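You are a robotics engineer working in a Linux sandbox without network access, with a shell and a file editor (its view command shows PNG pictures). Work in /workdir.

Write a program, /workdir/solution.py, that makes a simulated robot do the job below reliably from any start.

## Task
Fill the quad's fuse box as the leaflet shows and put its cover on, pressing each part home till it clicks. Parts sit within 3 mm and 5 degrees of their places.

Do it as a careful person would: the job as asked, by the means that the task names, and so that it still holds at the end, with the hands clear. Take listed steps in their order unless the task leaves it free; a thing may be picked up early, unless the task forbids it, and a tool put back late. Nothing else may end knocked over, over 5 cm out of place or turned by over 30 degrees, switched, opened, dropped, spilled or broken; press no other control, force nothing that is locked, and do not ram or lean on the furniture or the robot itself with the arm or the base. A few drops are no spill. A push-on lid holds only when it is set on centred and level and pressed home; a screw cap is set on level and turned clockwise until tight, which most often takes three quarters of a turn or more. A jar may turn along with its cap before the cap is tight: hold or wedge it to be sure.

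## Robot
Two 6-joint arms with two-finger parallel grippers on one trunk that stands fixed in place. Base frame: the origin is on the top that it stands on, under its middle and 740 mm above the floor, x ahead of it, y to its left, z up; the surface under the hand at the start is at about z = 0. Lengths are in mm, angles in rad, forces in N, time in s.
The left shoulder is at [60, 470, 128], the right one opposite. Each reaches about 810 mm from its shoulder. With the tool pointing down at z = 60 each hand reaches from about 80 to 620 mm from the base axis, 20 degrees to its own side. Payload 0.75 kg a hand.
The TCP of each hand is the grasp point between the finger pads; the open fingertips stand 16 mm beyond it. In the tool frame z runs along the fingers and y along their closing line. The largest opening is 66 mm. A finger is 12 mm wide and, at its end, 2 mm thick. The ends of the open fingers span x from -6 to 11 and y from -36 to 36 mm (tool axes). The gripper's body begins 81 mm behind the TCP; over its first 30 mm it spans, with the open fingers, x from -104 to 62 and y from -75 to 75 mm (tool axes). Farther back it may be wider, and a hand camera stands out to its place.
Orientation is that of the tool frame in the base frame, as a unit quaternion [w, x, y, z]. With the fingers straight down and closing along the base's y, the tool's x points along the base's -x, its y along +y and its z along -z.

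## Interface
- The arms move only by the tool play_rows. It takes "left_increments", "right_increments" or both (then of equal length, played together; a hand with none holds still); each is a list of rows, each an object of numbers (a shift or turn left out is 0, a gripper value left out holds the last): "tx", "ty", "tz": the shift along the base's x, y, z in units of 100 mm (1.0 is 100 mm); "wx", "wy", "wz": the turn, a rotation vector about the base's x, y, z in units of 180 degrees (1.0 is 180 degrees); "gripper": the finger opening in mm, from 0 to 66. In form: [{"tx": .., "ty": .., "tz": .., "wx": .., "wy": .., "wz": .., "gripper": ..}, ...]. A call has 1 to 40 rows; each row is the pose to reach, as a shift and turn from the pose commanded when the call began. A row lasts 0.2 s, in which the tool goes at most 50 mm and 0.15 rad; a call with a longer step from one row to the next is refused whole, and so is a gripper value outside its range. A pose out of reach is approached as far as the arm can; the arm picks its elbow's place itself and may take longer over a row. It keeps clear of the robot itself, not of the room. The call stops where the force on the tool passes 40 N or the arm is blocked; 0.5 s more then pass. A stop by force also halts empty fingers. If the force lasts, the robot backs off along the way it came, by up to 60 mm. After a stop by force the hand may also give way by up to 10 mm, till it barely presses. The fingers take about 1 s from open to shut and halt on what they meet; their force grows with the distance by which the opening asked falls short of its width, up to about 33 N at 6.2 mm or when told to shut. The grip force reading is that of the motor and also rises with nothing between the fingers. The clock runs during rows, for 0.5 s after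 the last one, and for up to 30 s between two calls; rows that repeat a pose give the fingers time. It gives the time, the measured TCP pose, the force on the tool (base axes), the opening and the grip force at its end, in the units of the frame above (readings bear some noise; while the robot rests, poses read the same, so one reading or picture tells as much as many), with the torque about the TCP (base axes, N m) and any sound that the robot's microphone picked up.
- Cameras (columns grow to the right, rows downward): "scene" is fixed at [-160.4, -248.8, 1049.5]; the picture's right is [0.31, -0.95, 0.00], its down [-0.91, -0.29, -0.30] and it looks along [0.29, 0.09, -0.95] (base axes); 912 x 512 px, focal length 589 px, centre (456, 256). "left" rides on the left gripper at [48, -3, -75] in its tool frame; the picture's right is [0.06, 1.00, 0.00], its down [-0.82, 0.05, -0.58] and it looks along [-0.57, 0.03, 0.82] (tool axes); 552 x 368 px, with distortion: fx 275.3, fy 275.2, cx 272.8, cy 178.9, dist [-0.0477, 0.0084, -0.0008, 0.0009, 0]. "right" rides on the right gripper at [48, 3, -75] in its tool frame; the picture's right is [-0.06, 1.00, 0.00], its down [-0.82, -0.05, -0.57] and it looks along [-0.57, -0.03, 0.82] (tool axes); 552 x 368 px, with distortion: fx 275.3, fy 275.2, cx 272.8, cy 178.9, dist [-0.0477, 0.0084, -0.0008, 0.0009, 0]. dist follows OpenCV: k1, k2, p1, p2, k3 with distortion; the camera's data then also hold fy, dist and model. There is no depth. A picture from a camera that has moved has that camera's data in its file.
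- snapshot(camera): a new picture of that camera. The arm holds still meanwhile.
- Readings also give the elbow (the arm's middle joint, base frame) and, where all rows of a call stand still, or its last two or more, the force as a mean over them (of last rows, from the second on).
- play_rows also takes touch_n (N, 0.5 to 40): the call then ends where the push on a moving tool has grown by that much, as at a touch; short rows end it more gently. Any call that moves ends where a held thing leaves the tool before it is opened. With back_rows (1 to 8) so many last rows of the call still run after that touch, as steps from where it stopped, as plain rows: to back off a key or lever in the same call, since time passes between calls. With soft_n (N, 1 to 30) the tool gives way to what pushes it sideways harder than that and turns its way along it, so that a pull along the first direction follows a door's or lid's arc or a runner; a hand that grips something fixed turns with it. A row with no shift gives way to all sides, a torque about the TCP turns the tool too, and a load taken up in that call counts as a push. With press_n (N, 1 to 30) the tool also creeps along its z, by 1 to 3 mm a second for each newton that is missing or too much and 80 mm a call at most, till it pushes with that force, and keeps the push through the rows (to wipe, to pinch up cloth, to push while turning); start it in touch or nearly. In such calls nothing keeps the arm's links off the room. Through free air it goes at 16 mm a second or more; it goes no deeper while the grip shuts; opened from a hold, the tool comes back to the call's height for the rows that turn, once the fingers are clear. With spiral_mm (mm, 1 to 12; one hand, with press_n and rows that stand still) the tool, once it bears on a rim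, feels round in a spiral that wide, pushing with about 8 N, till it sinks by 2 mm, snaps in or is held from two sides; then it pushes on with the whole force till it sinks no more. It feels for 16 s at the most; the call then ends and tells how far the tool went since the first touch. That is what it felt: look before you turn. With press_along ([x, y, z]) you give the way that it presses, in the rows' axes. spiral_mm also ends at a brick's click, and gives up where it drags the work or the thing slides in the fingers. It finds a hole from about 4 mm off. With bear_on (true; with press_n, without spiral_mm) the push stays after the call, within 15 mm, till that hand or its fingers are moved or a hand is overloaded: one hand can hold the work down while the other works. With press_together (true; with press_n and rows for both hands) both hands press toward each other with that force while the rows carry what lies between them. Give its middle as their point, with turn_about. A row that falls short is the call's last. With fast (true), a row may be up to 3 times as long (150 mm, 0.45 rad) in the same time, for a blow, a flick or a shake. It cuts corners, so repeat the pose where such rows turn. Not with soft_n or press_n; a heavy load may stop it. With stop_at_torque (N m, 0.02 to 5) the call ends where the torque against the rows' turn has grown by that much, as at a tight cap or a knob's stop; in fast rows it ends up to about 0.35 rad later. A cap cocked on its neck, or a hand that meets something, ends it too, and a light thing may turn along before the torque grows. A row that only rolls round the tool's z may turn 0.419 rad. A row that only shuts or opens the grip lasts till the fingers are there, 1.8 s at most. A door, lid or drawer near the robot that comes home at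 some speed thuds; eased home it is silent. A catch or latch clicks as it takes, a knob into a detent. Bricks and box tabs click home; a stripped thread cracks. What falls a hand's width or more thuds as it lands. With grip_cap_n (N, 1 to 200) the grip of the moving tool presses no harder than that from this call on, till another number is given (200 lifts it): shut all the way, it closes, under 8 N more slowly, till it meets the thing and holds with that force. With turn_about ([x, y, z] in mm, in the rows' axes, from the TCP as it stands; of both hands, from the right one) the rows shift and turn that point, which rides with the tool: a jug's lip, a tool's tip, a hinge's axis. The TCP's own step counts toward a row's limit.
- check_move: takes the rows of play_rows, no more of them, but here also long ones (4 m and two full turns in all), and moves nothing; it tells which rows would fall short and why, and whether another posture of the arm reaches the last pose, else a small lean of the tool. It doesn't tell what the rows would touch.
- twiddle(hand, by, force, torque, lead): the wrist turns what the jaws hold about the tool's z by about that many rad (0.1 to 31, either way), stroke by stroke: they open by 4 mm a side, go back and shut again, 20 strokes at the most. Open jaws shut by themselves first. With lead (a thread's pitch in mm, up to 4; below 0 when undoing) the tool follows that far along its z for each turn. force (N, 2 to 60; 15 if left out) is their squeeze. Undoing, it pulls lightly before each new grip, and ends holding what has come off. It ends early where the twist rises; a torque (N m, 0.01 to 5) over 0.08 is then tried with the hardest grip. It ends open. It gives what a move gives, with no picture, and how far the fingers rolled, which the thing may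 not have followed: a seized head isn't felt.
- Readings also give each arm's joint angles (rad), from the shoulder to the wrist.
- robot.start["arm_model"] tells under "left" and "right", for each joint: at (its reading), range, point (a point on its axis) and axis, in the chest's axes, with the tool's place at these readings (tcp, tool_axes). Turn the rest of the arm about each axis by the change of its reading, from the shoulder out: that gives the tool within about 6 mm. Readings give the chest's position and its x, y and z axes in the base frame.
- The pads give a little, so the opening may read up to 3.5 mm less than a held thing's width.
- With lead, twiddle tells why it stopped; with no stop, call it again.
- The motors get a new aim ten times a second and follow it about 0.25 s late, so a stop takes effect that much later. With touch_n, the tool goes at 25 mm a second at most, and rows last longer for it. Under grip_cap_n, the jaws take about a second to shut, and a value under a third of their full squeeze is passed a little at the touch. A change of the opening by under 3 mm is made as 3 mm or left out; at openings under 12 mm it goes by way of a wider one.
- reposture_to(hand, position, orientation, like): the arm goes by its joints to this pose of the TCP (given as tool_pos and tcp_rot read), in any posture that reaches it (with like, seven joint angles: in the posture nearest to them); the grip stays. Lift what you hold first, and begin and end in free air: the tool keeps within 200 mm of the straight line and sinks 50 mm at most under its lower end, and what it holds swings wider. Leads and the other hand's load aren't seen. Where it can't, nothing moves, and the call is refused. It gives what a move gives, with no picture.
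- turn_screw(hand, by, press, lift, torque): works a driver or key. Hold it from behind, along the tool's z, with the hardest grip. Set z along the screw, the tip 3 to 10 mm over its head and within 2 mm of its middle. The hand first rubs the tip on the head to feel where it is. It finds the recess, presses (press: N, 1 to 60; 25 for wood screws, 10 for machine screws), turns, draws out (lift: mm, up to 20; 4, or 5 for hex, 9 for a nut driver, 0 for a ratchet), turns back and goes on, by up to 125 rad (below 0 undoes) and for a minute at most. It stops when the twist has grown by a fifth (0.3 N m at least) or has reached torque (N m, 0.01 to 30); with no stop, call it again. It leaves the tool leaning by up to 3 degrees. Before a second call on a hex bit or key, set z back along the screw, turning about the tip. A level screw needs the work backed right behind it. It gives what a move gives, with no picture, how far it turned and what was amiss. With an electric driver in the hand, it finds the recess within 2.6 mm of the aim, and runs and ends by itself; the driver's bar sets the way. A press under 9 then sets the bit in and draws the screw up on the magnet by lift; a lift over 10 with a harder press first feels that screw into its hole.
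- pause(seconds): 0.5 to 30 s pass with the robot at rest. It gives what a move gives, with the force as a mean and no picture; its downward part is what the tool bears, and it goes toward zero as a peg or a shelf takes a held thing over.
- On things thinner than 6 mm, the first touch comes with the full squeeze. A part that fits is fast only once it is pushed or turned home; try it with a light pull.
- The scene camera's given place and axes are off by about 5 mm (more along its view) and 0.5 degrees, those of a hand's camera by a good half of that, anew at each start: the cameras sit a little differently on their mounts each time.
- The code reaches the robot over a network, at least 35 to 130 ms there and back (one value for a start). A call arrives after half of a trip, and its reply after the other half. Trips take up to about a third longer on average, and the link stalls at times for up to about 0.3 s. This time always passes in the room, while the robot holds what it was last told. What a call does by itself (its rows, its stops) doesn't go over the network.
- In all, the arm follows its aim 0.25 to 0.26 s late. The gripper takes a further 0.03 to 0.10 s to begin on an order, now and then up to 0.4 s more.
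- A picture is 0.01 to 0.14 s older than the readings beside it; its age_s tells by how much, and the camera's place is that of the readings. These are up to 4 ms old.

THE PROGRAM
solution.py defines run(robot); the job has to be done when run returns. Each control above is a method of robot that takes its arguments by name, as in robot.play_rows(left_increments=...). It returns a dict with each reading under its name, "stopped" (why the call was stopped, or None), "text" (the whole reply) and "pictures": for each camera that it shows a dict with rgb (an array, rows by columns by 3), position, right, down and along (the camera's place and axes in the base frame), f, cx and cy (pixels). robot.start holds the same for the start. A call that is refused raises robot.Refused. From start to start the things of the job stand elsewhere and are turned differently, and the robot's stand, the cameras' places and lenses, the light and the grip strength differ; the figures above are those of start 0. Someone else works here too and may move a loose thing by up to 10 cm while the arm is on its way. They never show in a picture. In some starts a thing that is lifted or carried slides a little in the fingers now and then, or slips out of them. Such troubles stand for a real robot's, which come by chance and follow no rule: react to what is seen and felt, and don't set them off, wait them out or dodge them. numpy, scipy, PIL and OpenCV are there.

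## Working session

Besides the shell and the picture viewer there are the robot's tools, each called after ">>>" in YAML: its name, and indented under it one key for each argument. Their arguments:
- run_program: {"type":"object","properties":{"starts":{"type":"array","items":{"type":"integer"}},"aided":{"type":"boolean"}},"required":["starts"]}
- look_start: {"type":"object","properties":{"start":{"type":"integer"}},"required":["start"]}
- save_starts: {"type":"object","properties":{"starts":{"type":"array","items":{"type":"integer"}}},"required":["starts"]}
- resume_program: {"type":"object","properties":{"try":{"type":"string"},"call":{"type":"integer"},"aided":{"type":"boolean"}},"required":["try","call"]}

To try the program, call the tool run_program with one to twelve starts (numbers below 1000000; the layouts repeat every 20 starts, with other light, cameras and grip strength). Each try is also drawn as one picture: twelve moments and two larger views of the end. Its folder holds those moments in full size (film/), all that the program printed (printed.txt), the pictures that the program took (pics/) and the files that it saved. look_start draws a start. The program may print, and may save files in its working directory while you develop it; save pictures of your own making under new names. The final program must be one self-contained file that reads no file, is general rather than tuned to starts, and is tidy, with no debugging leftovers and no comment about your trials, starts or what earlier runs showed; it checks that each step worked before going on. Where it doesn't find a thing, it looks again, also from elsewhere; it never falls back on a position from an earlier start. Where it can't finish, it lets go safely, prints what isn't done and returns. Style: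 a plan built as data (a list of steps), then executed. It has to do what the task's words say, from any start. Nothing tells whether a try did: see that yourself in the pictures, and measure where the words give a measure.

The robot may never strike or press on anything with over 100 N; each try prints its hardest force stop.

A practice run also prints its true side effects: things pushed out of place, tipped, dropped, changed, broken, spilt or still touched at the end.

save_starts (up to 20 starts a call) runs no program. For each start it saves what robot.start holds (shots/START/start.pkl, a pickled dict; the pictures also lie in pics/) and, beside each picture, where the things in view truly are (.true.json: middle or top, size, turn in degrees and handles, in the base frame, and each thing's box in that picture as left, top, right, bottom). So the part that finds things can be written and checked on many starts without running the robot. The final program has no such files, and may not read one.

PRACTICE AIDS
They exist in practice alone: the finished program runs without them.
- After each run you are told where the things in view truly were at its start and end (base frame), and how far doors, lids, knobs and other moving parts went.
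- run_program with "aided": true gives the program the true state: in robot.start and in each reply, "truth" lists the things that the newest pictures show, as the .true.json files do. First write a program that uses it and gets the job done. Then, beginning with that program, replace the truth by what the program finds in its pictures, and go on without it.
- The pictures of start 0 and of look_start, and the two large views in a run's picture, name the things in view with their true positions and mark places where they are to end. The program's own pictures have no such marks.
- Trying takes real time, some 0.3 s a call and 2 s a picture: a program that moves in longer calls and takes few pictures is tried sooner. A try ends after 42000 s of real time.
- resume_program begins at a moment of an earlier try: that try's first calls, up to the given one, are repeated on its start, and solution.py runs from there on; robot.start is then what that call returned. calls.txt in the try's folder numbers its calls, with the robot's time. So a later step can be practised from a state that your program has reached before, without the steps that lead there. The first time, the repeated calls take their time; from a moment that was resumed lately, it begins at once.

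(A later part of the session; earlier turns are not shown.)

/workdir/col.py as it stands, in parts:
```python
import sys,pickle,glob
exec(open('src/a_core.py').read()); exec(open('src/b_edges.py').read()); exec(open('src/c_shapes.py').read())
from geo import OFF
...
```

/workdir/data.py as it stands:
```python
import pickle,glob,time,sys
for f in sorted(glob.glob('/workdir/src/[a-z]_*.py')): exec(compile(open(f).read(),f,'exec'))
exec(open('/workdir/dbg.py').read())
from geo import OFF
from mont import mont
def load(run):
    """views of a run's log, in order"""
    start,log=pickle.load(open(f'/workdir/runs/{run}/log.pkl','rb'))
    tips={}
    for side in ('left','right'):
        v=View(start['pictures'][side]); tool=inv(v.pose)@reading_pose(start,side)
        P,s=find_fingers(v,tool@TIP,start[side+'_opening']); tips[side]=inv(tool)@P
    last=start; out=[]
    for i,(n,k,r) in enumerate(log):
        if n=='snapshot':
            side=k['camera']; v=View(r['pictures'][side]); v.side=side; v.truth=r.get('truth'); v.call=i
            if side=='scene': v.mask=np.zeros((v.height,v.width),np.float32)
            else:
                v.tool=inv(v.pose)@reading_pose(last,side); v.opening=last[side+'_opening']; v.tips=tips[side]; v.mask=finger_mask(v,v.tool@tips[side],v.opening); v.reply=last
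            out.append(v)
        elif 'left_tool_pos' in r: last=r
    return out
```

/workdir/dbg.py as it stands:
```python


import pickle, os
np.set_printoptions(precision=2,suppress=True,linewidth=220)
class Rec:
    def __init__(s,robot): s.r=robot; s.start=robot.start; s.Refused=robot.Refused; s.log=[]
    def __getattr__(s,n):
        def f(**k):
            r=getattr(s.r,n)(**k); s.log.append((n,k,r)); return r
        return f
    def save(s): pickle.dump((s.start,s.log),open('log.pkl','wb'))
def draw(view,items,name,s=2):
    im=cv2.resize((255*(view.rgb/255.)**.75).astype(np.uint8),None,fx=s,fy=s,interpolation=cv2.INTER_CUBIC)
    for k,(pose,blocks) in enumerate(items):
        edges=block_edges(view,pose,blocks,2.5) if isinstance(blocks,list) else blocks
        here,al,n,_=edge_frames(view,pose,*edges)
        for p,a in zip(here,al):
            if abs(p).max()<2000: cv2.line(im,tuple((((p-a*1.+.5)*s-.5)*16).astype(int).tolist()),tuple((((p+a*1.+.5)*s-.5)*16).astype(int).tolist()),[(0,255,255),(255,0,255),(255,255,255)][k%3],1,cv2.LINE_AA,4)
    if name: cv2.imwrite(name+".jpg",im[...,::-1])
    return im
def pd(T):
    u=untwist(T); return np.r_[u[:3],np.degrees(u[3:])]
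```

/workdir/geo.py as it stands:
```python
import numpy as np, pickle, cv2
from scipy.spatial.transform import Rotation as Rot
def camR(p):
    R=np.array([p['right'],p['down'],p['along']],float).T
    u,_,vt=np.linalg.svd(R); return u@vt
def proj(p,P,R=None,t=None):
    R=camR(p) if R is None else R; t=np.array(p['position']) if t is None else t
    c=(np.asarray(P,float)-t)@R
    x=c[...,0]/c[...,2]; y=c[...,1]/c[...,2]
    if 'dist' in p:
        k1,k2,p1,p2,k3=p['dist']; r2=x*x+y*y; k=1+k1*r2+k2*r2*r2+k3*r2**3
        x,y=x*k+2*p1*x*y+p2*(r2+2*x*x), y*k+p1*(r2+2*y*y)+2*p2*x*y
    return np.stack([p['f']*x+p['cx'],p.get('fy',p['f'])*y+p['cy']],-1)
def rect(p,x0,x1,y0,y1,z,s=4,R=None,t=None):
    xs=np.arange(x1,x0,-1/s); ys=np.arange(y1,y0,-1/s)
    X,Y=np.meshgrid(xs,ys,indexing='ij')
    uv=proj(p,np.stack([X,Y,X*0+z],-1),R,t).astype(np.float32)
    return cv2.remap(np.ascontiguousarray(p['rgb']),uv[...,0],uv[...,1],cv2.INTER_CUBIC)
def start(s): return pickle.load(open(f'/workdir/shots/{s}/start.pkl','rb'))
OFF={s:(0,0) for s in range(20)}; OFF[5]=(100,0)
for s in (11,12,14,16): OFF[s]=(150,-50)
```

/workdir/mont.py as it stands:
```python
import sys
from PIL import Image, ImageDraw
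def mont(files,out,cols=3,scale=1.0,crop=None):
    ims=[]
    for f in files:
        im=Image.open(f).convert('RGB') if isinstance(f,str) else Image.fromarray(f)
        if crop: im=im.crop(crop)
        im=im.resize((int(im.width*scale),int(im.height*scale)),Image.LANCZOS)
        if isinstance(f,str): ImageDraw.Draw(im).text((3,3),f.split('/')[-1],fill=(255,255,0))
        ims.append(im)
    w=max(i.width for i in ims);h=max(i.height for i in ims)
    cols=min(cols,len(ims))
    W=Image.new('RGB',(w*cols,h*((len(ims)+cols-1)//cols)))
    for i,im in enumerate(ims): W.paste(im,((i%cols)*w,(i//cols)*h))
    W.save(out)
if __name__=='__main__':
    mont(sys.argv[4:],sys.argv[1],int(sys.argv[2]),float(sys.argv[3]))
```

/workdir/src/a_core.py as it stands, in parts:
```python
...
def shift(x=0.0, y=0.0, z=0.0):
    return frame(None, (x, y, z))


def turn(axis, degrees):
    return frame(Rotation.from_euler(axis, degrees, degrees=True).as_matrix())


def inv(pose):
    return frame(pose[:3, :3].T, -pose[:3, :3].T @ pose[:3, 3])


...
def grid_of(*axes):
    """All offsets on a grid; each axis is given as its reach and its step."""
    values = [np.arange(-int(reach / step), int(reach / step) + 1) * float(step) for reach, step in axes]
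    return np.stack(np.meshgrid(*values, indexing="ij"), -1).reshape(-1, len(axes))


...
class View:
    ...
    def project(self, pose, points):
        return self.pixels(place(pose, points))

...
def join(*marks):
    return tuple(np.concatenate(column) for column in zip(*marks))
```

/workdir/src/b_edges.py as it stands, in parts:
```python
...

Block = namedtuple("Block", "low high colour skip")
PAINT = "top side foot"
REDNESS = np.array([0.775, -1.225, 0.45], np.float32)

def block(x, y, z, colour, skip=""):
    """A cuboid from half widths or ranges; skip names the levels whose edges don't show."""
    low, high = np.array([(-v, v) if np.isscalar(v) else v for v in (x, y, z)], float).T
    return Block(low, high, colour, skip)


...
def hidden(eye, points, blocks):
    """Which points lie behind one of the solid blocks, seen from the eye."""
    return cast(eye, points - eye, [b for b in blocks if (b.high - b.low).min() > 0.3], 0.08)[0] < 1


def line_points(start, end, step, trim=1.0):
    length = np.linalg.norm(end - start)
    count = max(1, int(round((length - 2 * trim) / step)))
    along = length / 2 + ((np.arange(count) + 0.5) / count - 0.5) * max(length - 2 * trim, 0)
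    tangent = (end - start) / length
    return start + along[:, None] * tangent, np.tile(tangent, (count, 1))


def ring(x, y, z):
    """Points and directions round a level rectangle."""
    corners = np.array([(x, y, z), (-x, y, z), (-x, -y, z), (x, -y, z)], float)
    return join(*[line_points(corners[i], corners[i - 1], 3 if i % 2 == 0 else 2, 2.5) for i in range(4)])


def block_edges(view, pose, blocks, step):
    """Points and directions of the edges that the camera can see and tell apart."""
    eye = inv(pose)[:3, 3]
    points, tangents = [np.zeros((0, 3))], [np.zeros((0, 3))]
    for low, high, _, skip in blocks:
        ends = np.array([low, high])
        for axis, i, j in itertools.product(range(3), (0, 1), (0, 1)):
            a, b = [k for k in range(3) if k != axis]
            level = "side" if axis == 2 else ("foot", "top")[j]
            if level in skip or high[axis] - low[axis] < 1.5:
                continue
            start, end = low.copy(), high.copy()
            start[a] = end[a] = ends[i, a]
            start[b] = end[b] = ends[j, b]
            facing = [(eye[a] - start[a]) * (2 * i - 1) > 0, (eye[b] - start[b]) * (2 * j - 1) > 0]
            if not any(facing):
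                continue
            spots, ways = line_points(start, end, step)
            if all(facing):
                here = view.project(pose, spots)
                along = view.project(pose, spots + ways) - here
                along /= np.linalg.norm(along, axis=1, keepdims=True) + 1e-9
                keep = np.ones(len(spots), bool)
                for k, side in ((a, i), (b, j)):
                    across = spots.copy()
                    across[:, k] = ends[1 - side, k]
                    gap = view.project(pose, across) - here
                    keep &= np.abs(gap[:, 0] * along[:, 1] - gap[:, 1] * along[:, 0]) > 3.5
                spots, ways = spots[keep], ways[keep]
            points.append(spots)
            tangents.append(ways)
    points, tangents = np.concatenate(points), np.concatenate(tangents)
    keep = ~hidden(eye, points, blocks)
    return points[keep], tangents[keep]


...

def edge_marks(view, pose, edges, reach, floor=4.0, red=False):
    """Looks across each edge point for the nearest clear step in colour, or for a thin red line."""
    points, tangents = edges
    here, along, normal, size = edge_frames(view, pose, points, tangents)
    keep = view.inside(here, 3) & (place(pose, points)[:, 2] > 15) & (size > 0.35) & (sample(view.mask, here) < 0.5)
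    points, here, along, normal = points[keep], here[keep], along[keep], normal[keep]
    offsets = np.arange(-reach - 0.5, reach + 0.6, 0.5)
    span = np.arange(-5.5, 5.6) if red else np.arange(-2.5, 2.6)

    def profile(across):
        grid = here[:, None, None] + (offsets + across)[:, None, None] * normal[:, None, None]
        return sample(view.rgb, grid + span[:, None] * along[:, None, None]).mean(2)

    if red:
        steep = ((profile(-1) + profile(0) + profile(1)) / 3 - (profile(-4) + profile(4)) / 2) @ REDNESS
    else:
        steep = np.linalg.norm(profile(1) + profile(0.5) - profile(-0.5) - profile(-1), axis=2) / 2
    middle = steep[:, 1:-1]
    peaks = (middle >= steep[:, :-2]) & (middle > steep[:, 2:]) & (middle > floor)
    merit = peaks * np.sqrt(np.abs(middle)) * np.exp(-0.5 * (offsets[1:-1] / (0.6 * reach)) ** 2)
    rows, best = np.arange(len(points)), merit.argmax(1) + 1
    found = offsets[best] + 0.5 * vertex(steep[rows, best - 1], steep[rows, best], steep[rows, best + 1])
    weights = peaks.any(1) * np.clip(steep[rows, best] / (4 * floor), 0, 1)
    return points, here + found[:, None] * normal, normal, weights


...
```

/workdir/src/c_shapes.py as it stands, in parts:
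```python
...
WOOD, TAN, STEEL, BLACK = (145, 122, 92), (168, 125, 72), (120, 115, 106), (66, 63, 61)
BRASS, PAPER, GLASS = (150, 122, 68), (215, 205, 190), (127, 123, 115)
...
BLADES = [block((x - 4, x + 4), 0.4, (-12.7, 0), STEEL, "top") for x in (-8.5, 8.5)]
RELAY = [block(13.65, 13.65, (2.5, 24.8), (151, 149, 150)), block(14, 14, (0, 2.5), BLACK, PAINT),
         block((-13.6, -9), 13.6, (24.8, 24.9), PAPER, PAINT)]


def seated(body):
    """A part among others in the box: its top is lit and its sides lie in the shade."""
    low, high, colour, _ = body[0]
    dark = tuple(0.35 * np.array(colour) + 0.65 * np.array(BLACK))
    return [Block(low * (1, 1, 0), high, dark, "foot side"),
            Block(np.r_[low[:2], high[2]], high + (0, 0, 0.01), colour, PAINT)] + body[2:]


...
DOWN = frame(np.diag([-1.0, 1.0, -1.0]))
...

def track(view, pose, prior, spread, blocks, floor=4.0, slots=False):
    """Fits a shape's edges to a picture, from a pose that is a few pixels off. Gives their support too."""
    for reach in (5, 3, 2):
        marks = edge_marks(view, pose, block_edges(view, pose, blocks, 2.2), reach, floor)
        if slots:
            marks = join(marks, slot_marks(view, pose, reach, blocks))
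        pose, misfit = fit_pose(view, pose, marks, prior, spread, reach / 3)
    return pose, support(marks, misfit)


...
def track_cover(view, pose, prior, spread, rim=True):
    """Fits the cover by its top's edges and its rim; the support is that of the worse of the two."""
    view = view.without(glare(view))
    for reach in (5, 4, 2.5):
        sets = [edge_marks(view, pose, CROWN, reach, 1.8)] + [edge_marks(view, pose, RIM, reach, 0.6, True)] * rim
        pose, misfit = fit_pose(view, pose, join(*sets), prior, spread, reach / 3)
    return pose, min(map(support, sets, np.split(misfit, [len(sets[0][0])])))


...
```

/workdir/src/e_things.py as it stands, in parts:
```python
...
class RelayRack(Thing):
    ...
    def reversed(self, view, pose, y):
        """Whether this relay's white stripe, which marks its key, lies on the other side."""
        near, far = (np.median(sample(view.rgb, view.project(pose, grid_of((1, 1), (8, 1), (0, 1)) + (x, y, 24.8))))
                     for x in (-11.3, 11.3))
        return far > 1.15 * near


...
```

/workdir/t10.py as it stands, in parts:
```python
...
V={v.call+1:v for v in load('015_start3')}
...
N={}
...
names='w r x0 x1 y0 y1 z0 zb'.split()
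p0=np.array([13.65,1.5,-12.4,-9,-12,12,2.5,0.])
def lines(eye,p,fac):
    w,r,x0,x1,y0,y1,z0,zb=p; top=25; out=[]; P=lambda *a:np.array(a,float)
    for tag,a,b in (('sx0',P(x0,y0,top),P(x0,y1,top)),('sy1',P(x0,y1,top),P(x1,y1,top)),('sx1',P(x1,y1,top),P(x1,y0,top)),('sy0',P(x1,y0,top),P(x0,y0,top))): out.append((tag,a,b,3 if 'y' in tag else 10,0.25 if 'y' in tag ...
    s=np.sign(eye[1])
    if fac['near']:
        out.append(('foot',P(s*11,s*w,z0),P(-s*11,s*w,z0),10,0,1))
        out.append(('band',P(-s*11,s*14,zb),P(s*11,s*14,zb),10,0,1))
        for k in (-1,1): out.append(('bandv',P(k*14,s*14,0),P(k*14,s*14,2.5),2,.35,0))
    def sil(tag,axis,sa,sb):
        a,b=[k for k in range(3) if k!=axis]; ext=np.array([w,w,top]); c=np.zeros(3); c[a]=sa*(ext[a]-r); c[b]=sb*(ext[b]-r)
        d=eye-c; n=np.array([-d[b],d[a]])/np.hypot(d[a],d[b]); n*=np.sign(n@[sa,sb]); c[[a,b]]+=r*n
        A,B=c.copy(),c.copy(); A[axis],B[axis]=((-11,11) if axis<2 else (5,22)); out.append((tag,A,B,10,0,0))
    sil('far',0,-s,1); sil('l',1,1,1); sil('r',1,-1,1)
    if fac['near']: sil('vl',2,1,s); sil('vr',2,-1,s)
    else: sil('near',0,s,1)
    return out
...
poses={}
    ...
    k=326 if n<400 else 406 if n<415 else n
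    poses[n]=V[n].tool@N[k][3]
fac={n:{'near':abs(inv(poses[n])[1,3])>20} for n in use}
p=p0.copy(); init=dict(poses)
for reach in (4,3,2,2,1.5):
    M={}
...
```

```bash
cd /workdir; python - <<'E'
s=open('t10.py').read()
s=s.replace("P(s*11,s*w,z0),P(-s*11,s*w,z0)","P(-s*11,s*w,z0),P(s*11,s*w,z0)").replace("P(-s*11,s*14,zb),P(s*11,s*14,zb)","P(s*11,s*14,zb),P(-s*11,s*14,zb)")
s=s.replace("p0=np.array([13.65,1.5,-12.4,-9,-12,12,2.5,0.])","p0=np.array([13.9,1.,-12.5,-9,-12,12,2.5,0.])")
s=s.replace("    poses[n]=V[n].tool@N[k][3]\n","    poses[n]=V[n].tool@N[k][3]\n    if n<415: poses[n]=V[n].tool@inv(N[k][6])@shift(0,1.5*(n<390),-1)\n    elif n<700: poses[n]=poses[n]@shift(y=1.5)\n")
open('t10.py','w').write(s)
E
python t10.py 1
```

```text
{'w': 13.91, 'r': 0.7, 'x0': -12.44, 'x1': -8.87, 'y0': -11.21, 'y1': 11.25, 'z0': 2.2, 'zb': -0.05}
{'w': 13.95, 'r': 0.85, 'x0': -12.47, 'x1': -8.9, 'y0': -11.15, 'y1': 11.17, 'z0': 2.28, 'zb': -0.03}
{'w': 13.98, 'r': 1.08, 'x0': -12.49, 'x1': -8.92, 'y0': -11.07, 'y1': 11.2, 'z0': 2.36, 'zb': 0.0}
{'w': 14.0, 'r': 1.19, 'x0': -12.49, 'x1': -8.92, 'y0': -11.05, 'y1': 11.18, 'z0': 2.4, 'zb': 0.01}
{'w': 14.01, 'r': 1.21, 'x0': -12.49, 'x1': -8.92, 'y0': -11.05, 'y1': 11.19, 'z0': 2.41, 'zb': 0.02}
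326 [-0.3  1.2 -0.3  0.4  0.2  0.2] sx0+0.2 sy1+0.2 sx1+0.0 sy0-0.3 foot+0.1 band-0.1 bandv+0.1 far+0.0 l+0.2 r-0.1 vl+0.0 vr-0.4
330 [-0.2  1.3 -0.5  0.4  0.4  0.1] sx0+0.2 sy1+0.1 sx1+0.1 sy0-0.1 foot-0.0 band+0.3 bandv+0.0 far-0.1 l+0.2 r-0.5 vl-0.2 vr+0.2
332 [-0.2  1.2 -0.3  0.4  0.1  0.4] sx0+0.1 sy1+0.1 sx1+0.0 sy0-0.2 foot+0.1 band+0.1 bandv+0.1 far-0.0 l+0.4 r+0.2 vl-0.5 vr-0.2
334 [-0.2  0.8 -0.4  0.5 -0.   0.4] sx0+0.1 sy1+0.0 sx1+0.0 sy0-0.2 foot+0.0 band+0.0 bandv+0.6 far+0.4 l+0.8 r+0.0 vl-0.1 vr-0.4
337 [ 0.1  1.8 -0.4  0.1 -0.3  0.1] sx0+0.2 sy1+0.3 sx1+0.1 sy0-0.1 foot+0.0 band+0.3 bandv+0.0 far-0.3 l+0.3 r+0.3 vl-0.3 vr-0.6
402 [-0.3 -0.2 -0.9 -0.7 -0.1 -0.3] sx0+0.1 sy1+0.3 sx1-0.1 sy0+0.2 foot-0.2 band-0.2 bandv+0.1 far-0.2 l+0.1 r-0.1 vl-0.3 vr-0.2
406 [ 0.2 -0.1 -1.1 -0.4 -0.4 -0.3] sx0-0.0 sy1+0.3 sx1-0.0 sy0-0.0 foot-0.2 band-0.1 bandv+0.3 far-0.2 l+0.5 r+0.1 vl-0.5 vr-0.4
408 [ 0.1 -0.5 -0.7 -0.6 -0.  -0.3] sx0+0.0 sy1-0.0 sx1-0.1 sy0-0.1 foot-0.2 band-0.0 bandv-0.0 far-0.1 l+0.6 r-0.2 vl-0.3 vr+0.2
412 [-0.1 -0.2 -0.3 -0.3 -0.1 -0.4] sx0-0.1 sy1+0.0 sx1+0.0 sy0-0.1 foot-0.2 band-0.2 bandv-0.1 far-0.3 l+0.6 r+0.4 vl-0.3 vr+0.1
455 [ 0.1  2.8  3.3 23.7 -0.9  0.3] sx0-0.0 sy1-0.5 sx1-0.0 sy0+0.3 far+0.1 l-0.1 r-0.2 near+0.1
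457 [ 0.2  2.4  2.8 22.2 -0.9  0.3] sx0+0.0 sy1-0.7 sx1-0.0 sy0+0.5 far+0.2 l-0.0 r-0.3 near+0.1
459 [-0.2  3.   3.4 23.5 -0.3  0.1] sx0-0.1 sy1-1.1 sx1+0.0 sy0+0.6 far+0.1 l+0.0 r+0.2 near+0.0
503 [ 0.1  2.5  3.6 22.2 -0.5  0.2] sx0-0.0 sy1-0.1 sx1+0.0 sy0+0.2 far+0.1 l-0.0 r+0.4 near+0.1
505 [ 0.3  3.1  3.6 23.3 -0.9  0.1] sx0+0.0 sy1-0.0 sx1+0.0 sy0+0.2 far+0.0 l+0.0 r-0.2 near+0.0
551 [ 0.2  2.4  4.6 20.7 -0.9 -0.3] sx0-0.1 sy1-0.2 sx1-0.0 sy0-0.2 far+0.2 l+0.3 r-0.0 near-0.1
553 [-0.   3.1  4.6 21.2 -0.6 -0.3] sx0-0.2 sy1-0.5 sx1+0.0 sy0-0.2 far+0.2 l+0.3 r+0.1 near-0.2
600 [ 0.1  2.4  5.8 17.1 -0.9 -0.7] sx0-0.2 sy1+0.7 sx1-0.1 far+0.1 l+1.3 r+0.5 near-0.1
602 [-0.2  1.8  4.8 14.1 -1.1 -0.4] sx0-0.1 sy1+0.2 sx1-0.0 sy0+0.1 far+0.0 l+0.2 r-0.1 near-0.0
```

View /workdir/v/a.png

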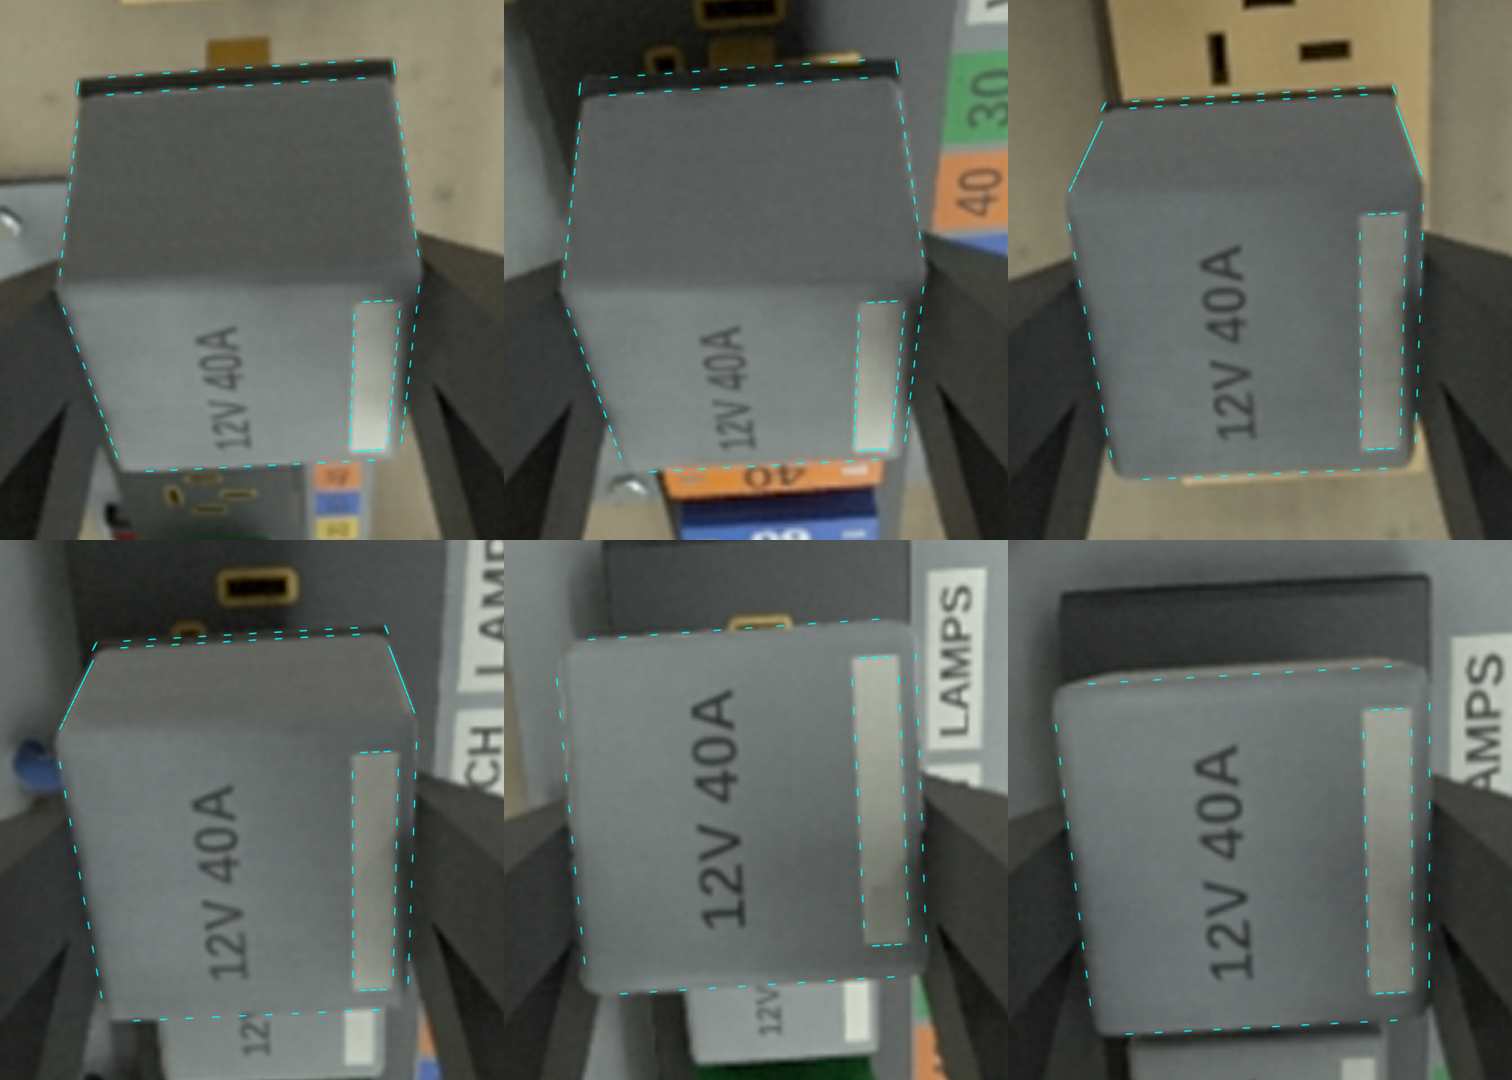

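```bash
cd /workdir; awk '$1>=402 && $1<=420' runs/015_start3/notes.txt | cut -c1-150; awk '$1>=668' runs/015_start3/notes.txt | cut -c1-150; python - <<'E'
from data import *
start,log=pickle.load(open('runs/015_start3/log.pkl','rb'))
for i in range(405,417):
    n,k,r=log[i]
    if n=='play_rows': print(i+1,len(k['right_increments']),np.round(r['right_tool_pos'],1),np.round(r['right_force']),[ (t['centre'],t['tilt']) for t in r.get('truth',[]) if 'relay' in t['name']])
E
```

```text
402 feel lamps relay s 0.82 F [-0.1 -3.3 -0.5 -4.4 -0.1 -0. ] 26.8
402 lifted [ -17.1 -177.4] h 47.8 [-3.6 -1.8 -1. ] [-0. 1. -3.] ([104.0, -336.0, 88.0], 0, -91.0)
406 feel lamps relay s 0.81 [-0. -2.1 -0.5 -0.5 -0.3 -0.1] 26.8
406 see fuse box m 1.75 w 4 [ 0.2 -0.5 1.3 -0.1 -0.7 -0. ]
406 hover [-0.5 1.6] h 56.4 [ 3.6 0.6 -0.1] [ 0. -1. 0.] ([128.0, -161.0, 97.0], 4, -90.0)
408 feel lamps relay s 0.81 [-0. -2.2 -0.3 -0.6 -0.4 -0.4] 26.8
408 see fuse box m 1.63 w 4 [ 1.3 0.6 -0.3 0.4 -1. 0.8]
408 hover [-2.2 -0.1] h 40.6 [-0. 1. -0.7] [-0. -3. -1.] ([127.0, -161.0, 80.0], 1, -90.0)
412 feel lamps relay s 0.79 [-0. -2.2 -0.4 -0.6 -0.3 -0.3] 26.8
412 see fuse box m 1.62 w 4 [ 0.1 0.4 -0. 0.1 -0. -0.1]
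412 hover [0.1 1.6] h 25.3 [ 0.7 -0. 0.2] [-1. -4. 11.] ([129.0, -159.0, 65.0], 1, -89.0)
416 feel lamps relay s 0.49 [-0. -4.5 2.6 -3.2 -0.3 -0.2] 26.8
416 feel lamps relay s 0.86 F [-0.1 -3.2 2.4 11.9 -0.3 -0.5] 26.8
416 see fuse box m 1.70 w 1 [ 0.1 0.4 0.4 -0.3 1.3 -0.7]
416 hover [-0. -1.6] h 12.7 [11.9 -1. 0.6] [ 1. -1. -1.] ([128.0, -161.0, 53.0], 30, -89.0)
417 sink [0. 0.] [-0.1 -1. ] h 14.6 [ 0.1 -0.4 -0. ] [-2. -7. 15.] ([129.0, -157.0, 53.0], 18, -90.0)
418 sink [0 0] [-0.1 -0.9] h 14.6 [-0.3 0.3 -0.1] [ -2. -10. 15.] ([129.0, -157.0, 53.0], 18, -90.0)
419 sink [0 0] [-0. -0.3] h 14.7 [-0.1 0.3 -0.1] [-1. -7. 8.] ([129.0, -157.0, 53.0], 18, -90.0)
420 sink [0 1] [-0. -0.2] h 14.6 [-0.3 -0.2 -0.1] [ -3. -14. 15.] ([129.0, -157.0, 53.0], 18, -90.0)
672 feel cover s 0.98 F [-0.3 -1.1 -0. 0.5 0.5 -0.2] 49.0
672 lifted [ 79.1 -212. ] h 44.0 [ 1.2 -0.7 -1.3] [-1. 1. -3.] ([199.0, -316.0, 85.0], 0, -91.0)
676 feel cover s 0.83 [-0.3 -0.3 0.5 -0.3 0.7 -0.2] 49.0
676 see fuse box m 1.77 w 4 [ 0.5 1.2 -2.6 1.6 -0.3 0.1]
676 hover [-0.1 1. ] h 67.8 [-2.4 0.2 -0. ] [1. 4. 0.] ([129.0, -98.0, 105.0], 1, -90.0)
678 shifted s 0.92 [-0. 0.1 -0.3] [ 0.3 -0.1 -0.2]
678 see fuse box m 1.77 w 4 [ 0.2 0.3 0. -0.2 0.6 0. ]
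678 hover [-2.1 -0.9] h 44.4 [-0.2 -0.3 0.3] [ 0. 5. -0.] ([127.0, -100.0, 82.0], 1, -89.0)
681 shifted s 0.98 [-0. 0.1 -0.3] [ 0.3 -0. -0.2]
681 see fuse box m 1.75 w 4 [ 0.3 -0.1 0.4 -0.3 -0.3 -0. ]
681 hover [-0.2 0.2] h 28.3 [0.3 0.3 0.1] [ 0. -3. -0.] ([129.0, -99.0, 66.0], 2, -90.0)
683 shifted s 0.94 [-0. 0.1 -0.3] [ 0.3 -0.1 -0.2]
683 see fuse box m 1.76 w 1 [ 0.1 0.1 0.1 -0. -0.2 -0.1]
683 hover [-0.2 0.3] h 22.7 [0.3 0.3 0.2] [ 0. -1. 0.] ([128.0, -99.0, 61.0], 1, -90.0)
684 sink [0. 0.] [-0.4 -0.3] h 22.3 [ 0. 0. -0.2] [0. 1. 1.] ([128.0, -99.0, 60.0], 1, -90.0)
685 sink [0. 0.] [-0.4 -0.9] h 18.7 [-0.4 0.1 0.1] [0. 0. 1.] ([128.0, -100.0, 56.0], 1, -90.0)
686 sink [0. 0.] [-0.2 -1. ] h 17.8 [-0.5 -0. 0.1] [0. 3. 1.] ([128.0, -100.0, 56.0], 1, -90.0)
687 sink [0. 0.] [-0.1 -0.7] h 17.4 [-0.1 0. 0.1] [1. 1. 2.] ([128.0, -100.0, 55.0], 1, -90.0)
688 sink [0. 0.] [-0.1 -0.1] h 16.0 [ 0.1 -0.1 0.1] [ 0. -1. 2.] ([128.0, -99.0, 54.0], 0, -90.0)
689 sink [0. 0.] [0.2 0.1] h 14.7 [ 0.2 -0.1 -0.1] [-0. -2. 1.] ([128.0, -99.0, 53.0], 1, -90.0)
690 sink [0. 0.] [-0.4 -0. ] h 11.7 [-0.1 0.3 -0.1] [-2. -7. 0.] ([128.0, -99.0, 50.0], 1, -90.0)
691 shifted s 0.97 [ 0. -0.1 -0.7] [-1.4 -0.1 -0.1]
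692 fault it caught on the box's edge
698 feel cover s 0.70 [-0.2 3. 0.1 -1.9 0.4 -0.4] 49.0
698 feel cover s 0.91 F [-0.2 -1.6 0.4 -1.9 0.3 -0.4] 49.0
698 see fuse box m 1.76 w 4 [-0.9 -0.3 -0.3 0.3 0.3 0. ]
698 hover [ 0.8 -0.5] h 66.1 [-1.5 -0.6 -0.1] [-0. 1. 1.] ([129.0, -100.0, 104.0], 0, -90.0)
700 shifted s 0.95 [-0. 0.1 -0.1] [ 0.1 -0. -0.1]
700 see fuse box m 1.74 w 4 [ 0.5 0.4 -0.3 0.1 -0.1 0.1]
700 hover [-0.7 -1.5] h 46.6 [-0.3 0.1 -0.3] [0. 1. 1.] ([128.0, -101.0, 84.0], 1, -90.0)
702 shifted s 0.90 [ 0. 0.1 -0.1] [ 0.1 0. -0.2]
702 see fuse box m 1.74 w 4 [ 0.3 -0.4 0.7 -0.3 0. -0.1]
702 hover [0.1 0. ] h 29.8 [0.4 0. 0.1] [0. 1. 0.] ([129.0, -99.0, 68.0], 1, -90.0)
705 shifted s 0.97 [ 0. 0.1 -0.1] [ 0.1 -0. -0.2]
705 see fuse box m 1.78 w 1 [ 0.3 0.3 -0.1 -0.1 -0.2 -0.1]
705 hover [ 0.1 -0.6] h 21.8 [ 0. -0.1 0. ] [ 1. 4. -1.] ([129.0, -99.0, 60.0], 1, -90.0)
706 sink [0. 0.] [-0.3 -0.3] h 20.5 [0.1 0.3 0. ] [-1. -2. -0.] ([129.0, -99.0, 59.0], 1, -90.0)
707 sink [0. 0.] [-0.7 0.3] h 19.7 [0. 0. 0.1] [ 0. -3. -0.] ([128.0, -98.0, 58.0], 1, -90.0)
708 sink [0. 0.] [0.6 1.1] h 19.4 [ 0.1 -0.4 -0.1] [-1. 2. 4.] ([129.0, -98.0, 58.0], 1, -90.0)
709 sink [0. 0.] [-0.4 -1.1] h 15.4 [-0.2 0.3 0.1] [-1. 1. 1.] ([128.0, -100.0, 54.0], 1, -90.0)
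710 sink [0. 0.] [-0.4 -1.4] h 15.1 [-0.3 0.2 0. ] [-0. -1. 1.] ([128.0, -100.0, 53.0], 0, -90.0)
711 sink [0. 0.] [-0.6 -1.4] h 13.4 [-0.5 0.1 0.1] [-0. 0. 1.] ([128.0, -100.0, 52.0], 0, -90.0)
712 shifted s 0.93 [ 0.1 0. -0.4] [-0.3 0.1 -0. ]
713 sink [-0.6 -1.4] [ 0.2 -0.9] h 9.8 [ 0.1 -0.4 -0.1] [ 0. 3. -0.] ([128.0, -100.0, 48.0], 0, -90.0)
714 sink [-0.2 -1.2] [-0. -1.1] h 9.2 [ 0.3 0.3 -0.1] [0. 1. 1.] ([128.0, -100.0, 47.0], 1, -90.0)
715 sink [-0.1 -1.2] [-0.5 -1. ] h 8.3 [ 0.3 -0. 0.1] [0. 1. 1.] ([128.0, -100.0, 47.0], 0, -90.0)
716 sink [-0.3 -1.1] [ 0.1 -0.9] h 4.9 [-0.2 -0.2 -0.1] [-1. -5. -1.] ([128.0, -100.0, 43.0], 0, -90.0)
717 sink [-0.1 -1. ] [-0.1 -1.1] h 3.3 [-0.1 -0.1 0. ] [0. 0. 2.] ([128.0, -100.0, 42.0], 0, -90.0)
718 sink [-0.1 -1.1] [-0.2 -1.1] h 3.2 [-0.1 0.1 0. ] [-1. 1. 7.] ([128.0, -100.0, 41.0], 0, -90.0)
719 sink [-0.2 -1.1] [-0.1 -0.9] h 3.0 [0. 0. 0.] [ 0. -1. 15.] ([128.0, -100.0, 41.0], 0, -90.0)
720 sink [-0.2 -1. ] [-0.1 -1.3] h 2.2 [ 0.1 -0. 0.1] [-0. -2. 18.] snap ([128.0, -100.0, 40.0], 0, -90.0)
721 relaxed [-0.2 -1.3] h 2.3 [ 0.1 -0. 0. ] [ 0. 1. -6.] ([128.0, -100.0, 40.0], 0, -90.0)
407 3 [ 128.3 -158.3   99.4] [-0. -3. -1.] [([128.0, -130.0, 41.0], 5), ([127.0, -161.0, 80.0], 1)]
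409 3 [ 130.3 -156.6   84.6] [-1. -1.  7.] [([128.0, -130.0, 41.0], 5), ([130.0, -159.0, 65.0], 0)]
410 2 [ 130.  -156.8   84.5] [2. 2. 6.] [([128.0, -130.0, 41.0], 5), ([130.0, -159.0, 65.0], 1)]
411 2 [ 129.7 -156.7   84.2] [-1. -4. 11.] [([128.0, -130.0, 41.0], 5), ([129.0, -159.0, 65.0], 1)]
413 2 [ 129.7 -158.    81.8] [ 0. -6. 23.] [([128.0, -130.0, 41.0], 5), ([129.0, -160.0, 63.0], 9)]
414 2 [ 129.8 -160.4   69.4] [ 0. -2. 20.] [([128.0, -130.0, 41.0], 4), ([129.0, -162.0, 53.0], 30)]
415 2 [ 128.8 -159.8   69.2] [ 1. -1. -1.] [([128.0, -130.0, 41.0], 4), ([128.0, -161.0, 53.0], 30)]
417 4 [ 129.5 -152.9   68.4] [-2. -8. 15.] [([128.0, -128.0, 41.0], 3), ([129.0, -157.0, 53.0], 18)]
```

```bash
cd /workdir; cat > ed.py <<'E'
def rep(f,a,b,n=1):
    p='/workdir/src/'+f if not f.endswith('dev.py') else '/workdir/'+f
    s=open(p).read(); assert s.count(a)>=1,('missing',a[:60]); assert n!=1 or s.count(a)==1,('many',a[:60])
    open(p,'w').write(s.replace(a,b))
E
cp -r src src_bak015
python - <<'E'
from ed import rep
B='b_edges.py'
rep(B,'Block = namedtuple("Block", "low high colour skip")','Block = namedtuple("Block", "low high colour skip radius", defaults=[0.0])')
rep(B,'''def block(x, y, z, colour, skip=""):
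    """A cuboid from half widths or ranges; skip names the levels whose edges don't show."""''','''def block(x, y, z, colour, skip="", radius=0.0):
    """A cuboid from half widths or ranges; skip names the levels whose edges don't show, radius rounds them."""''')
rep(B,'return Block(low, high, colour, skip)','return Block(low, high, colour, skip, radius)')
rep(B,'''def ring(x, y, z):
    """Points and directions round a level rectangle."""
    corners = np.array([(x, y, z), (-x, y, z), (-x, -y, z), (x, -y, z)], float)
    return join(*[line_points(corners[i], corners[i - 1], 3 if i % 2 == 0 else 2, 2.5) for i in range(4)])
''','''def ring(x, y, z, steps=(3, 2), trim=2.5, middle=0.0):
    """Points and directions round a level rectangle."""
    corners = np.array([(x, y, z), (-x, y, z), (-x, -y, z), (x, -y, z)], float) + (middle, 0, 0)
    return join(*[line_points(corners[i], corners[i - 1], steps[i % 2], trim) for i in range(4)])
''')
rep(B,'''    points, tangents = [np.zeros((0, 3))], [np.zeros((0, 3))]
    for low, high, _, skip in blocks:''','''    found = [(np.zeros((0, 3)),) * 3]
    for low, high, _, skip, radius in blocks:''')
rep(B,'''            if not any(facing):
                continue
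            spots, ways = line_points(start, end, step)
''','''            if not any(facing) or (radius and all(facing)):
                continue
            spots, ways = line_points(start, end, step, 1 + radius)
            corner = np.zeros(3)
            corner[[a, b]] = 2 * i - 1, 2 * j - 1
            outward = np.cross(ways[0], eye - start)
            rounding = radius * (outward * np.sign(outward @ corner) / np.linalg.norm(outward) - corner)
''')
rep(B,'''            points.append(spots)
            tangents.append(ways)
    points, tangents = np.concatenate(points), np.concatenate(tangents)
    keep = ~hidden(eye, points, blocks)
    return points[keep], tangents[keep]
''','''            found.append((spots, ways, spots + rounding))
    sharp, tangents, points = join(*found)
    keep = ~hidden(eye, sharp, blocks)
    return points[keep], tangents[keep]
''')
rep(B,'''def edge_marks(view, pose, edges, reach, floor=4.0, red=False):
    """Looks across each edge point for the nearest clear step in colour, or for a thin red line."""''','''def edge_marks(view, pose, edges, reach, floor=4.0, sort="step"):
    """Looks across each edge point for the nearest "step" in colour, "rise" in light or thin "red" line."""''')
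rep(B,'np.arange(-5.5, 5.6) if red else','np.arange(-5.5, 5.6) if sort == "red" else')
rep(B,'''    if red:
        steep = ((profile(-1) + profile(0) + profile(1)) / 3 - (profile(-4) + profile(4)) / 2) @ REDNESS
    else:
        steep = np.linalg.norm(profile(1) + profile(0.5) - profile(-0.5) - profile(-1), axis=2) / 2
''','''    if sort == "red":
        steep = ((profile(-1) + profile(0) + profile(1)) / 3 - (profile(-4) + profile(4)) / 2) @ REDNESS
    else:
        change = (profile(1) + profile(0.5) - profile(-0.5) - profile(-1)) / 2
        steep = change.sum(2) / np.sqrt(3) if sort == "rise" else np.linalg.norm(change, axis=2)
''')
C='c_shapes.py'
rep(C,'''RELAY = [block(13.65, 13.65, (2.5, 24.8), (151, 149, 150)), block(14, 14, (0, 2.5), BLACK, PAINT),
         block((-13.6, -9), 13.6, (24.8, 24.9), PAPER, PAINT)]
''','''RELAY = [block(14, 14, (2.4, 25), (151, 149, 150), "foot", 1.3), block(14, 14, (0, 2.4), BLACK, "top side"),
         block((-12.5, -8.9), 11.1, (25, 25.1), PAPER, PAINT)]
# The relay's white stripe and both borders of its black base, each with its lighter side to the right.
RELAY_LINES = join(ring(1.8, 11.1, 25, (2, 0.5), 0.9, -10.7),
                   *[line_points(np.array([-x * side, 14 * side, z]), np.array([x * side, 14 * side, z]), 2)
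                     for side in (-1, 1) for x, z in ((12, 2.4), (-12, 0))])
''')
rep(C,'''    low, high, colour, _ = body[0]
''','''    low, high, colour, _, radius = body[0]
''')
rep(C,'dark, "foot side"),','dark, "foot side", radius),')
rep(C,'''def track(view, pose, prior, spread, blocks, floor=4.0, slots=False):''','''def track(view, pose, prior, spread, blocks, slots=False, lines=None):''')
rep(C,'''block_edges(view, pose, blocks, 2.2), reach, floor)
''','''block_edges(view, pose, blocks, 2.2), reach)
        if lines:
            shown = ~hidden(inv(pose)[:3, 3], lines[0], blocks)
            marks = join(marks, edge_marks(view, pose, [column[shown] for column in lines], reach, sort="rise"))
''')
rep(C,'reach, 0.6, True)]','reach, 0.6, "red")]')
rep('e_things.py','(x, y, 24.8)','(x, y, 25)')
rep('e_things.py','for x in (-11.3, 11.3))','for x in (-10.7, 10.7))')
E
cat > t11.py <<'E'
from data import *
import re
V={v.call+1:v for v in load('015_start3')}
rng=np.random.default_rng(1)
for n in [326,330,332,334,337,370,402,406,408,412,455,457,503,551,600,602,638]:
    v=V[n]; g=shift(z=16)@turn('x',25*(n<390))@turn('z',90)@DOWN@shift(z=7)@inv(v.tips)
    out=[]
    t=time.time()
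    for k in range(3):
        pad=shift(z=16); prior=v.tool@inv(g)@pad@shift(0,*rng.uniform(-3,3,2))@turn('x',rng.uniform(-6,6)+18*(n>420))@inv(pad)
        spread=(1, 6, 6, 0.12, 0.012, 0.012)
        starts = [prior @ pad @ shift(0, y, z) @ turn("x", degrees) @ inv(pad) for y, z, degrees in grid_of(*[(3, 3)] * 2, (8, 8))]
        R=sorted((track(v,s,prior,spread,RELAY,lines=RELAY_LINES) for s in starts),key=lambda o:-o[1])
        u=pd(g@inv(v.tool)@R[0][0]); riv=[r for r in R if abs(pd(inv(R[0][0])@r[0])[3])>2]
        out.append(f'{R[0][1]:.2f} {u[1:4].round(1)} rival {riv[0][1] if riv else 0:.2f}')
    print(n,*out,round(time.time()-t,1))
E
python t11.py
```

```text
326 0.99 [ 1.1 -0.2  0.5] rival 0.79 0.99 [ 1.1 -0.2  0.6] rival 0.68 0.99 [ 1.1 -0.2  0.6] rival 0.74 1.1
330 0.93 [ 1.2 -0.3  0.4] rival 0.70 0.93 [ 1.2 -0.3  0.4] rival 0.70 0.93 [ 1.2 -0.3  0.4] rival 0.64 1.1
332 0.91 [ 1.1 -0.1  0.3] rival 0.78 0.91 [ 1.1 -0.1  0.4] rival 0.62 0.91 [ 1.1 -0.1  0.4] rival 0.82 1.1
334 0.97 [ 1.2 -0.2  2.7] rival 0.67 0.95 [ 0.7 -0.1  0.6] rival 0.67 0.96 [ 1.  -0.2  2. ] rival 0.79 1.1
337 0.92 [ 0.5  0.3 -3. ] rival 0.91 0.95 [ 1.6 -0.   0.4] rival 0.83 0.95 [ 1.6 -0.   0.4] rival 0.92 1.1
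370 0.83 [-0.2  0.6 -4.4] rival 0.71 0.83 [-0.2  0.6 -4.4] rival 0.68 0.83 [-0.2  0.6 -4.4] rival 0.73 1.1
402 1.00 [-0.3 -0.8 -0.8] rival 0.64 1.00 [-0.3 -0.8 -0.8] rival 0.79 1.00 [-0.3 -0.8 -0.8] rival 0.75 1.1
406 0.86 [-0.2 -0.8 -0.4] rival 0.74 0.86 [-0.3 -0.6 -0.4] rival 0.61 0.87 [-0.2 -0.9 -0.2] rival 0.75 1.1
408 0.86 [-0.6 -0.4 -0.2] rival 0.77 0.86 [-0.6 -0.5 -0.5] rival 0.76 0.86 [-0.6 -0.5 -0.5] rival 0.78 1.1
412 0.82 [-0.4  0.1 -0.4] rival 0.66 0.82 [-0.4  0.1 -0.2] rival 0.65 0.82 [-0.4  0.  -0.4] rival 0.66 1.1
455 1.00 [ 3.9  4.2 27.2] rival 0.92 1.00 [ 3.9  4.2 27.1] rival 0.92 1.00 [ 3.9  4.2 27.1] rival 0.84 1.0
457 0.96 [ 4.2  4.  27.8] rival 0.73 0.96 [ 4.3  4.1 28.1] rival 0.75 0.96 [ 4.2  3.9 27.6] rival 0.92 1.0
503 0.73 [ 5.   2.  25.4] rival 0.51 0.92 [ 2.4  3.7 22. ] rival 0.77 0.92 [ 2.4  3.7 21.9] rival 0.77 1.0
551 0.96 [ 2.2  4.9 20.5] rival 0.82 0.96 [ 2.3  4.9 20.6] rival 0.81 0.96 [ 2.2  4.9 20.5] rival 0.82 1.0
600 0.84 [ 1.9  5.2 14.4] rival 0.57 0.85 [ 1.9  5.2 14.4] rival 0.72 0.84 [ 1.9  5.2 14.4] rival 0.78 1.0
602 0.85 [ 1.8  5.1 14.3] rival 0.64 0.86 [ 1.8  5.2 14.4] rival 0.84 0.89 [ 2.2  6.2 17.5] rival 0.86 1.1
638 0.89 [ 2.9  7.9 19.8] rival 0.86 0.89 [ 5.   3.7 17.1] rival 0.86 0.88 [ 3.1  4.2 13.2] rival 0.75 1.1
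```

```bash
cd /workdir; cat > t12.py <<'E'
from data import *
V={v.call+1:v for v in load('015_start3')}
ims=[]
for n in [334,337,370,412]:
    v=V[n]; g=shift(z=16)@turn('x',25*(n<390))@turn('z',90)@DOWN@shift(z=7)@inv(v.tips)
    P=v.tool@inv(g)@(shift(0,1.1,-.2)@turn('x',.5) if n<390 else shift(0,-.3,-.8)@turn('x',-.6))
    P,s=track(v,P,P,(.5,.3,.3,.003,.01,.01),RELAY,lines=RELAY_LINES)
    sh=~hidden(inv(P)[:3,3],RELAY_LINES[0],RELAY)
    m=join(edge_marks(v,P,block_edges(v,P,RELAY,2.2),2),edge_marks(v,P,[c[sh] for c in RELAY_LINES],2,sort='rise'))
    im=draw(v,[],None,5)
    for p,q,w in zip(v.project(P,m[0]),m[1],m[3]):
        f=lambda p:tuple(((p+.5)*5-.5).round().astype(int).tolist())
        cv2.circle(im,f(p),1,(0,255,255),-1)
        if w>0: cv2.line(im,f(p),f(q),(255,0,0),1); cv2.circle(im,f(q),1,(255,0,0),-1)
    ims.append(im[270:970,1030:1650]); print(n,s,pd(g@inv(v.tool)@P))
mont(ims,'v/a.png',2,1)
E
python t12.py
```

```text
334 0.9605263157894737 [-0.13  0.71 -0.19  0.55 -0.15  0.23]
337 0.8831168831168831 [ 0.13  1.6  -0.05  0.44 -0.18  0.1 ]
370 0.6623376623376623 [ 0.3   1.21  0.32  0.38 -0.52 -0.11]
412 0.8333333333333334 [-0.14 -0.37 -0.08 -0.54 -0.06 -0.41]
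```

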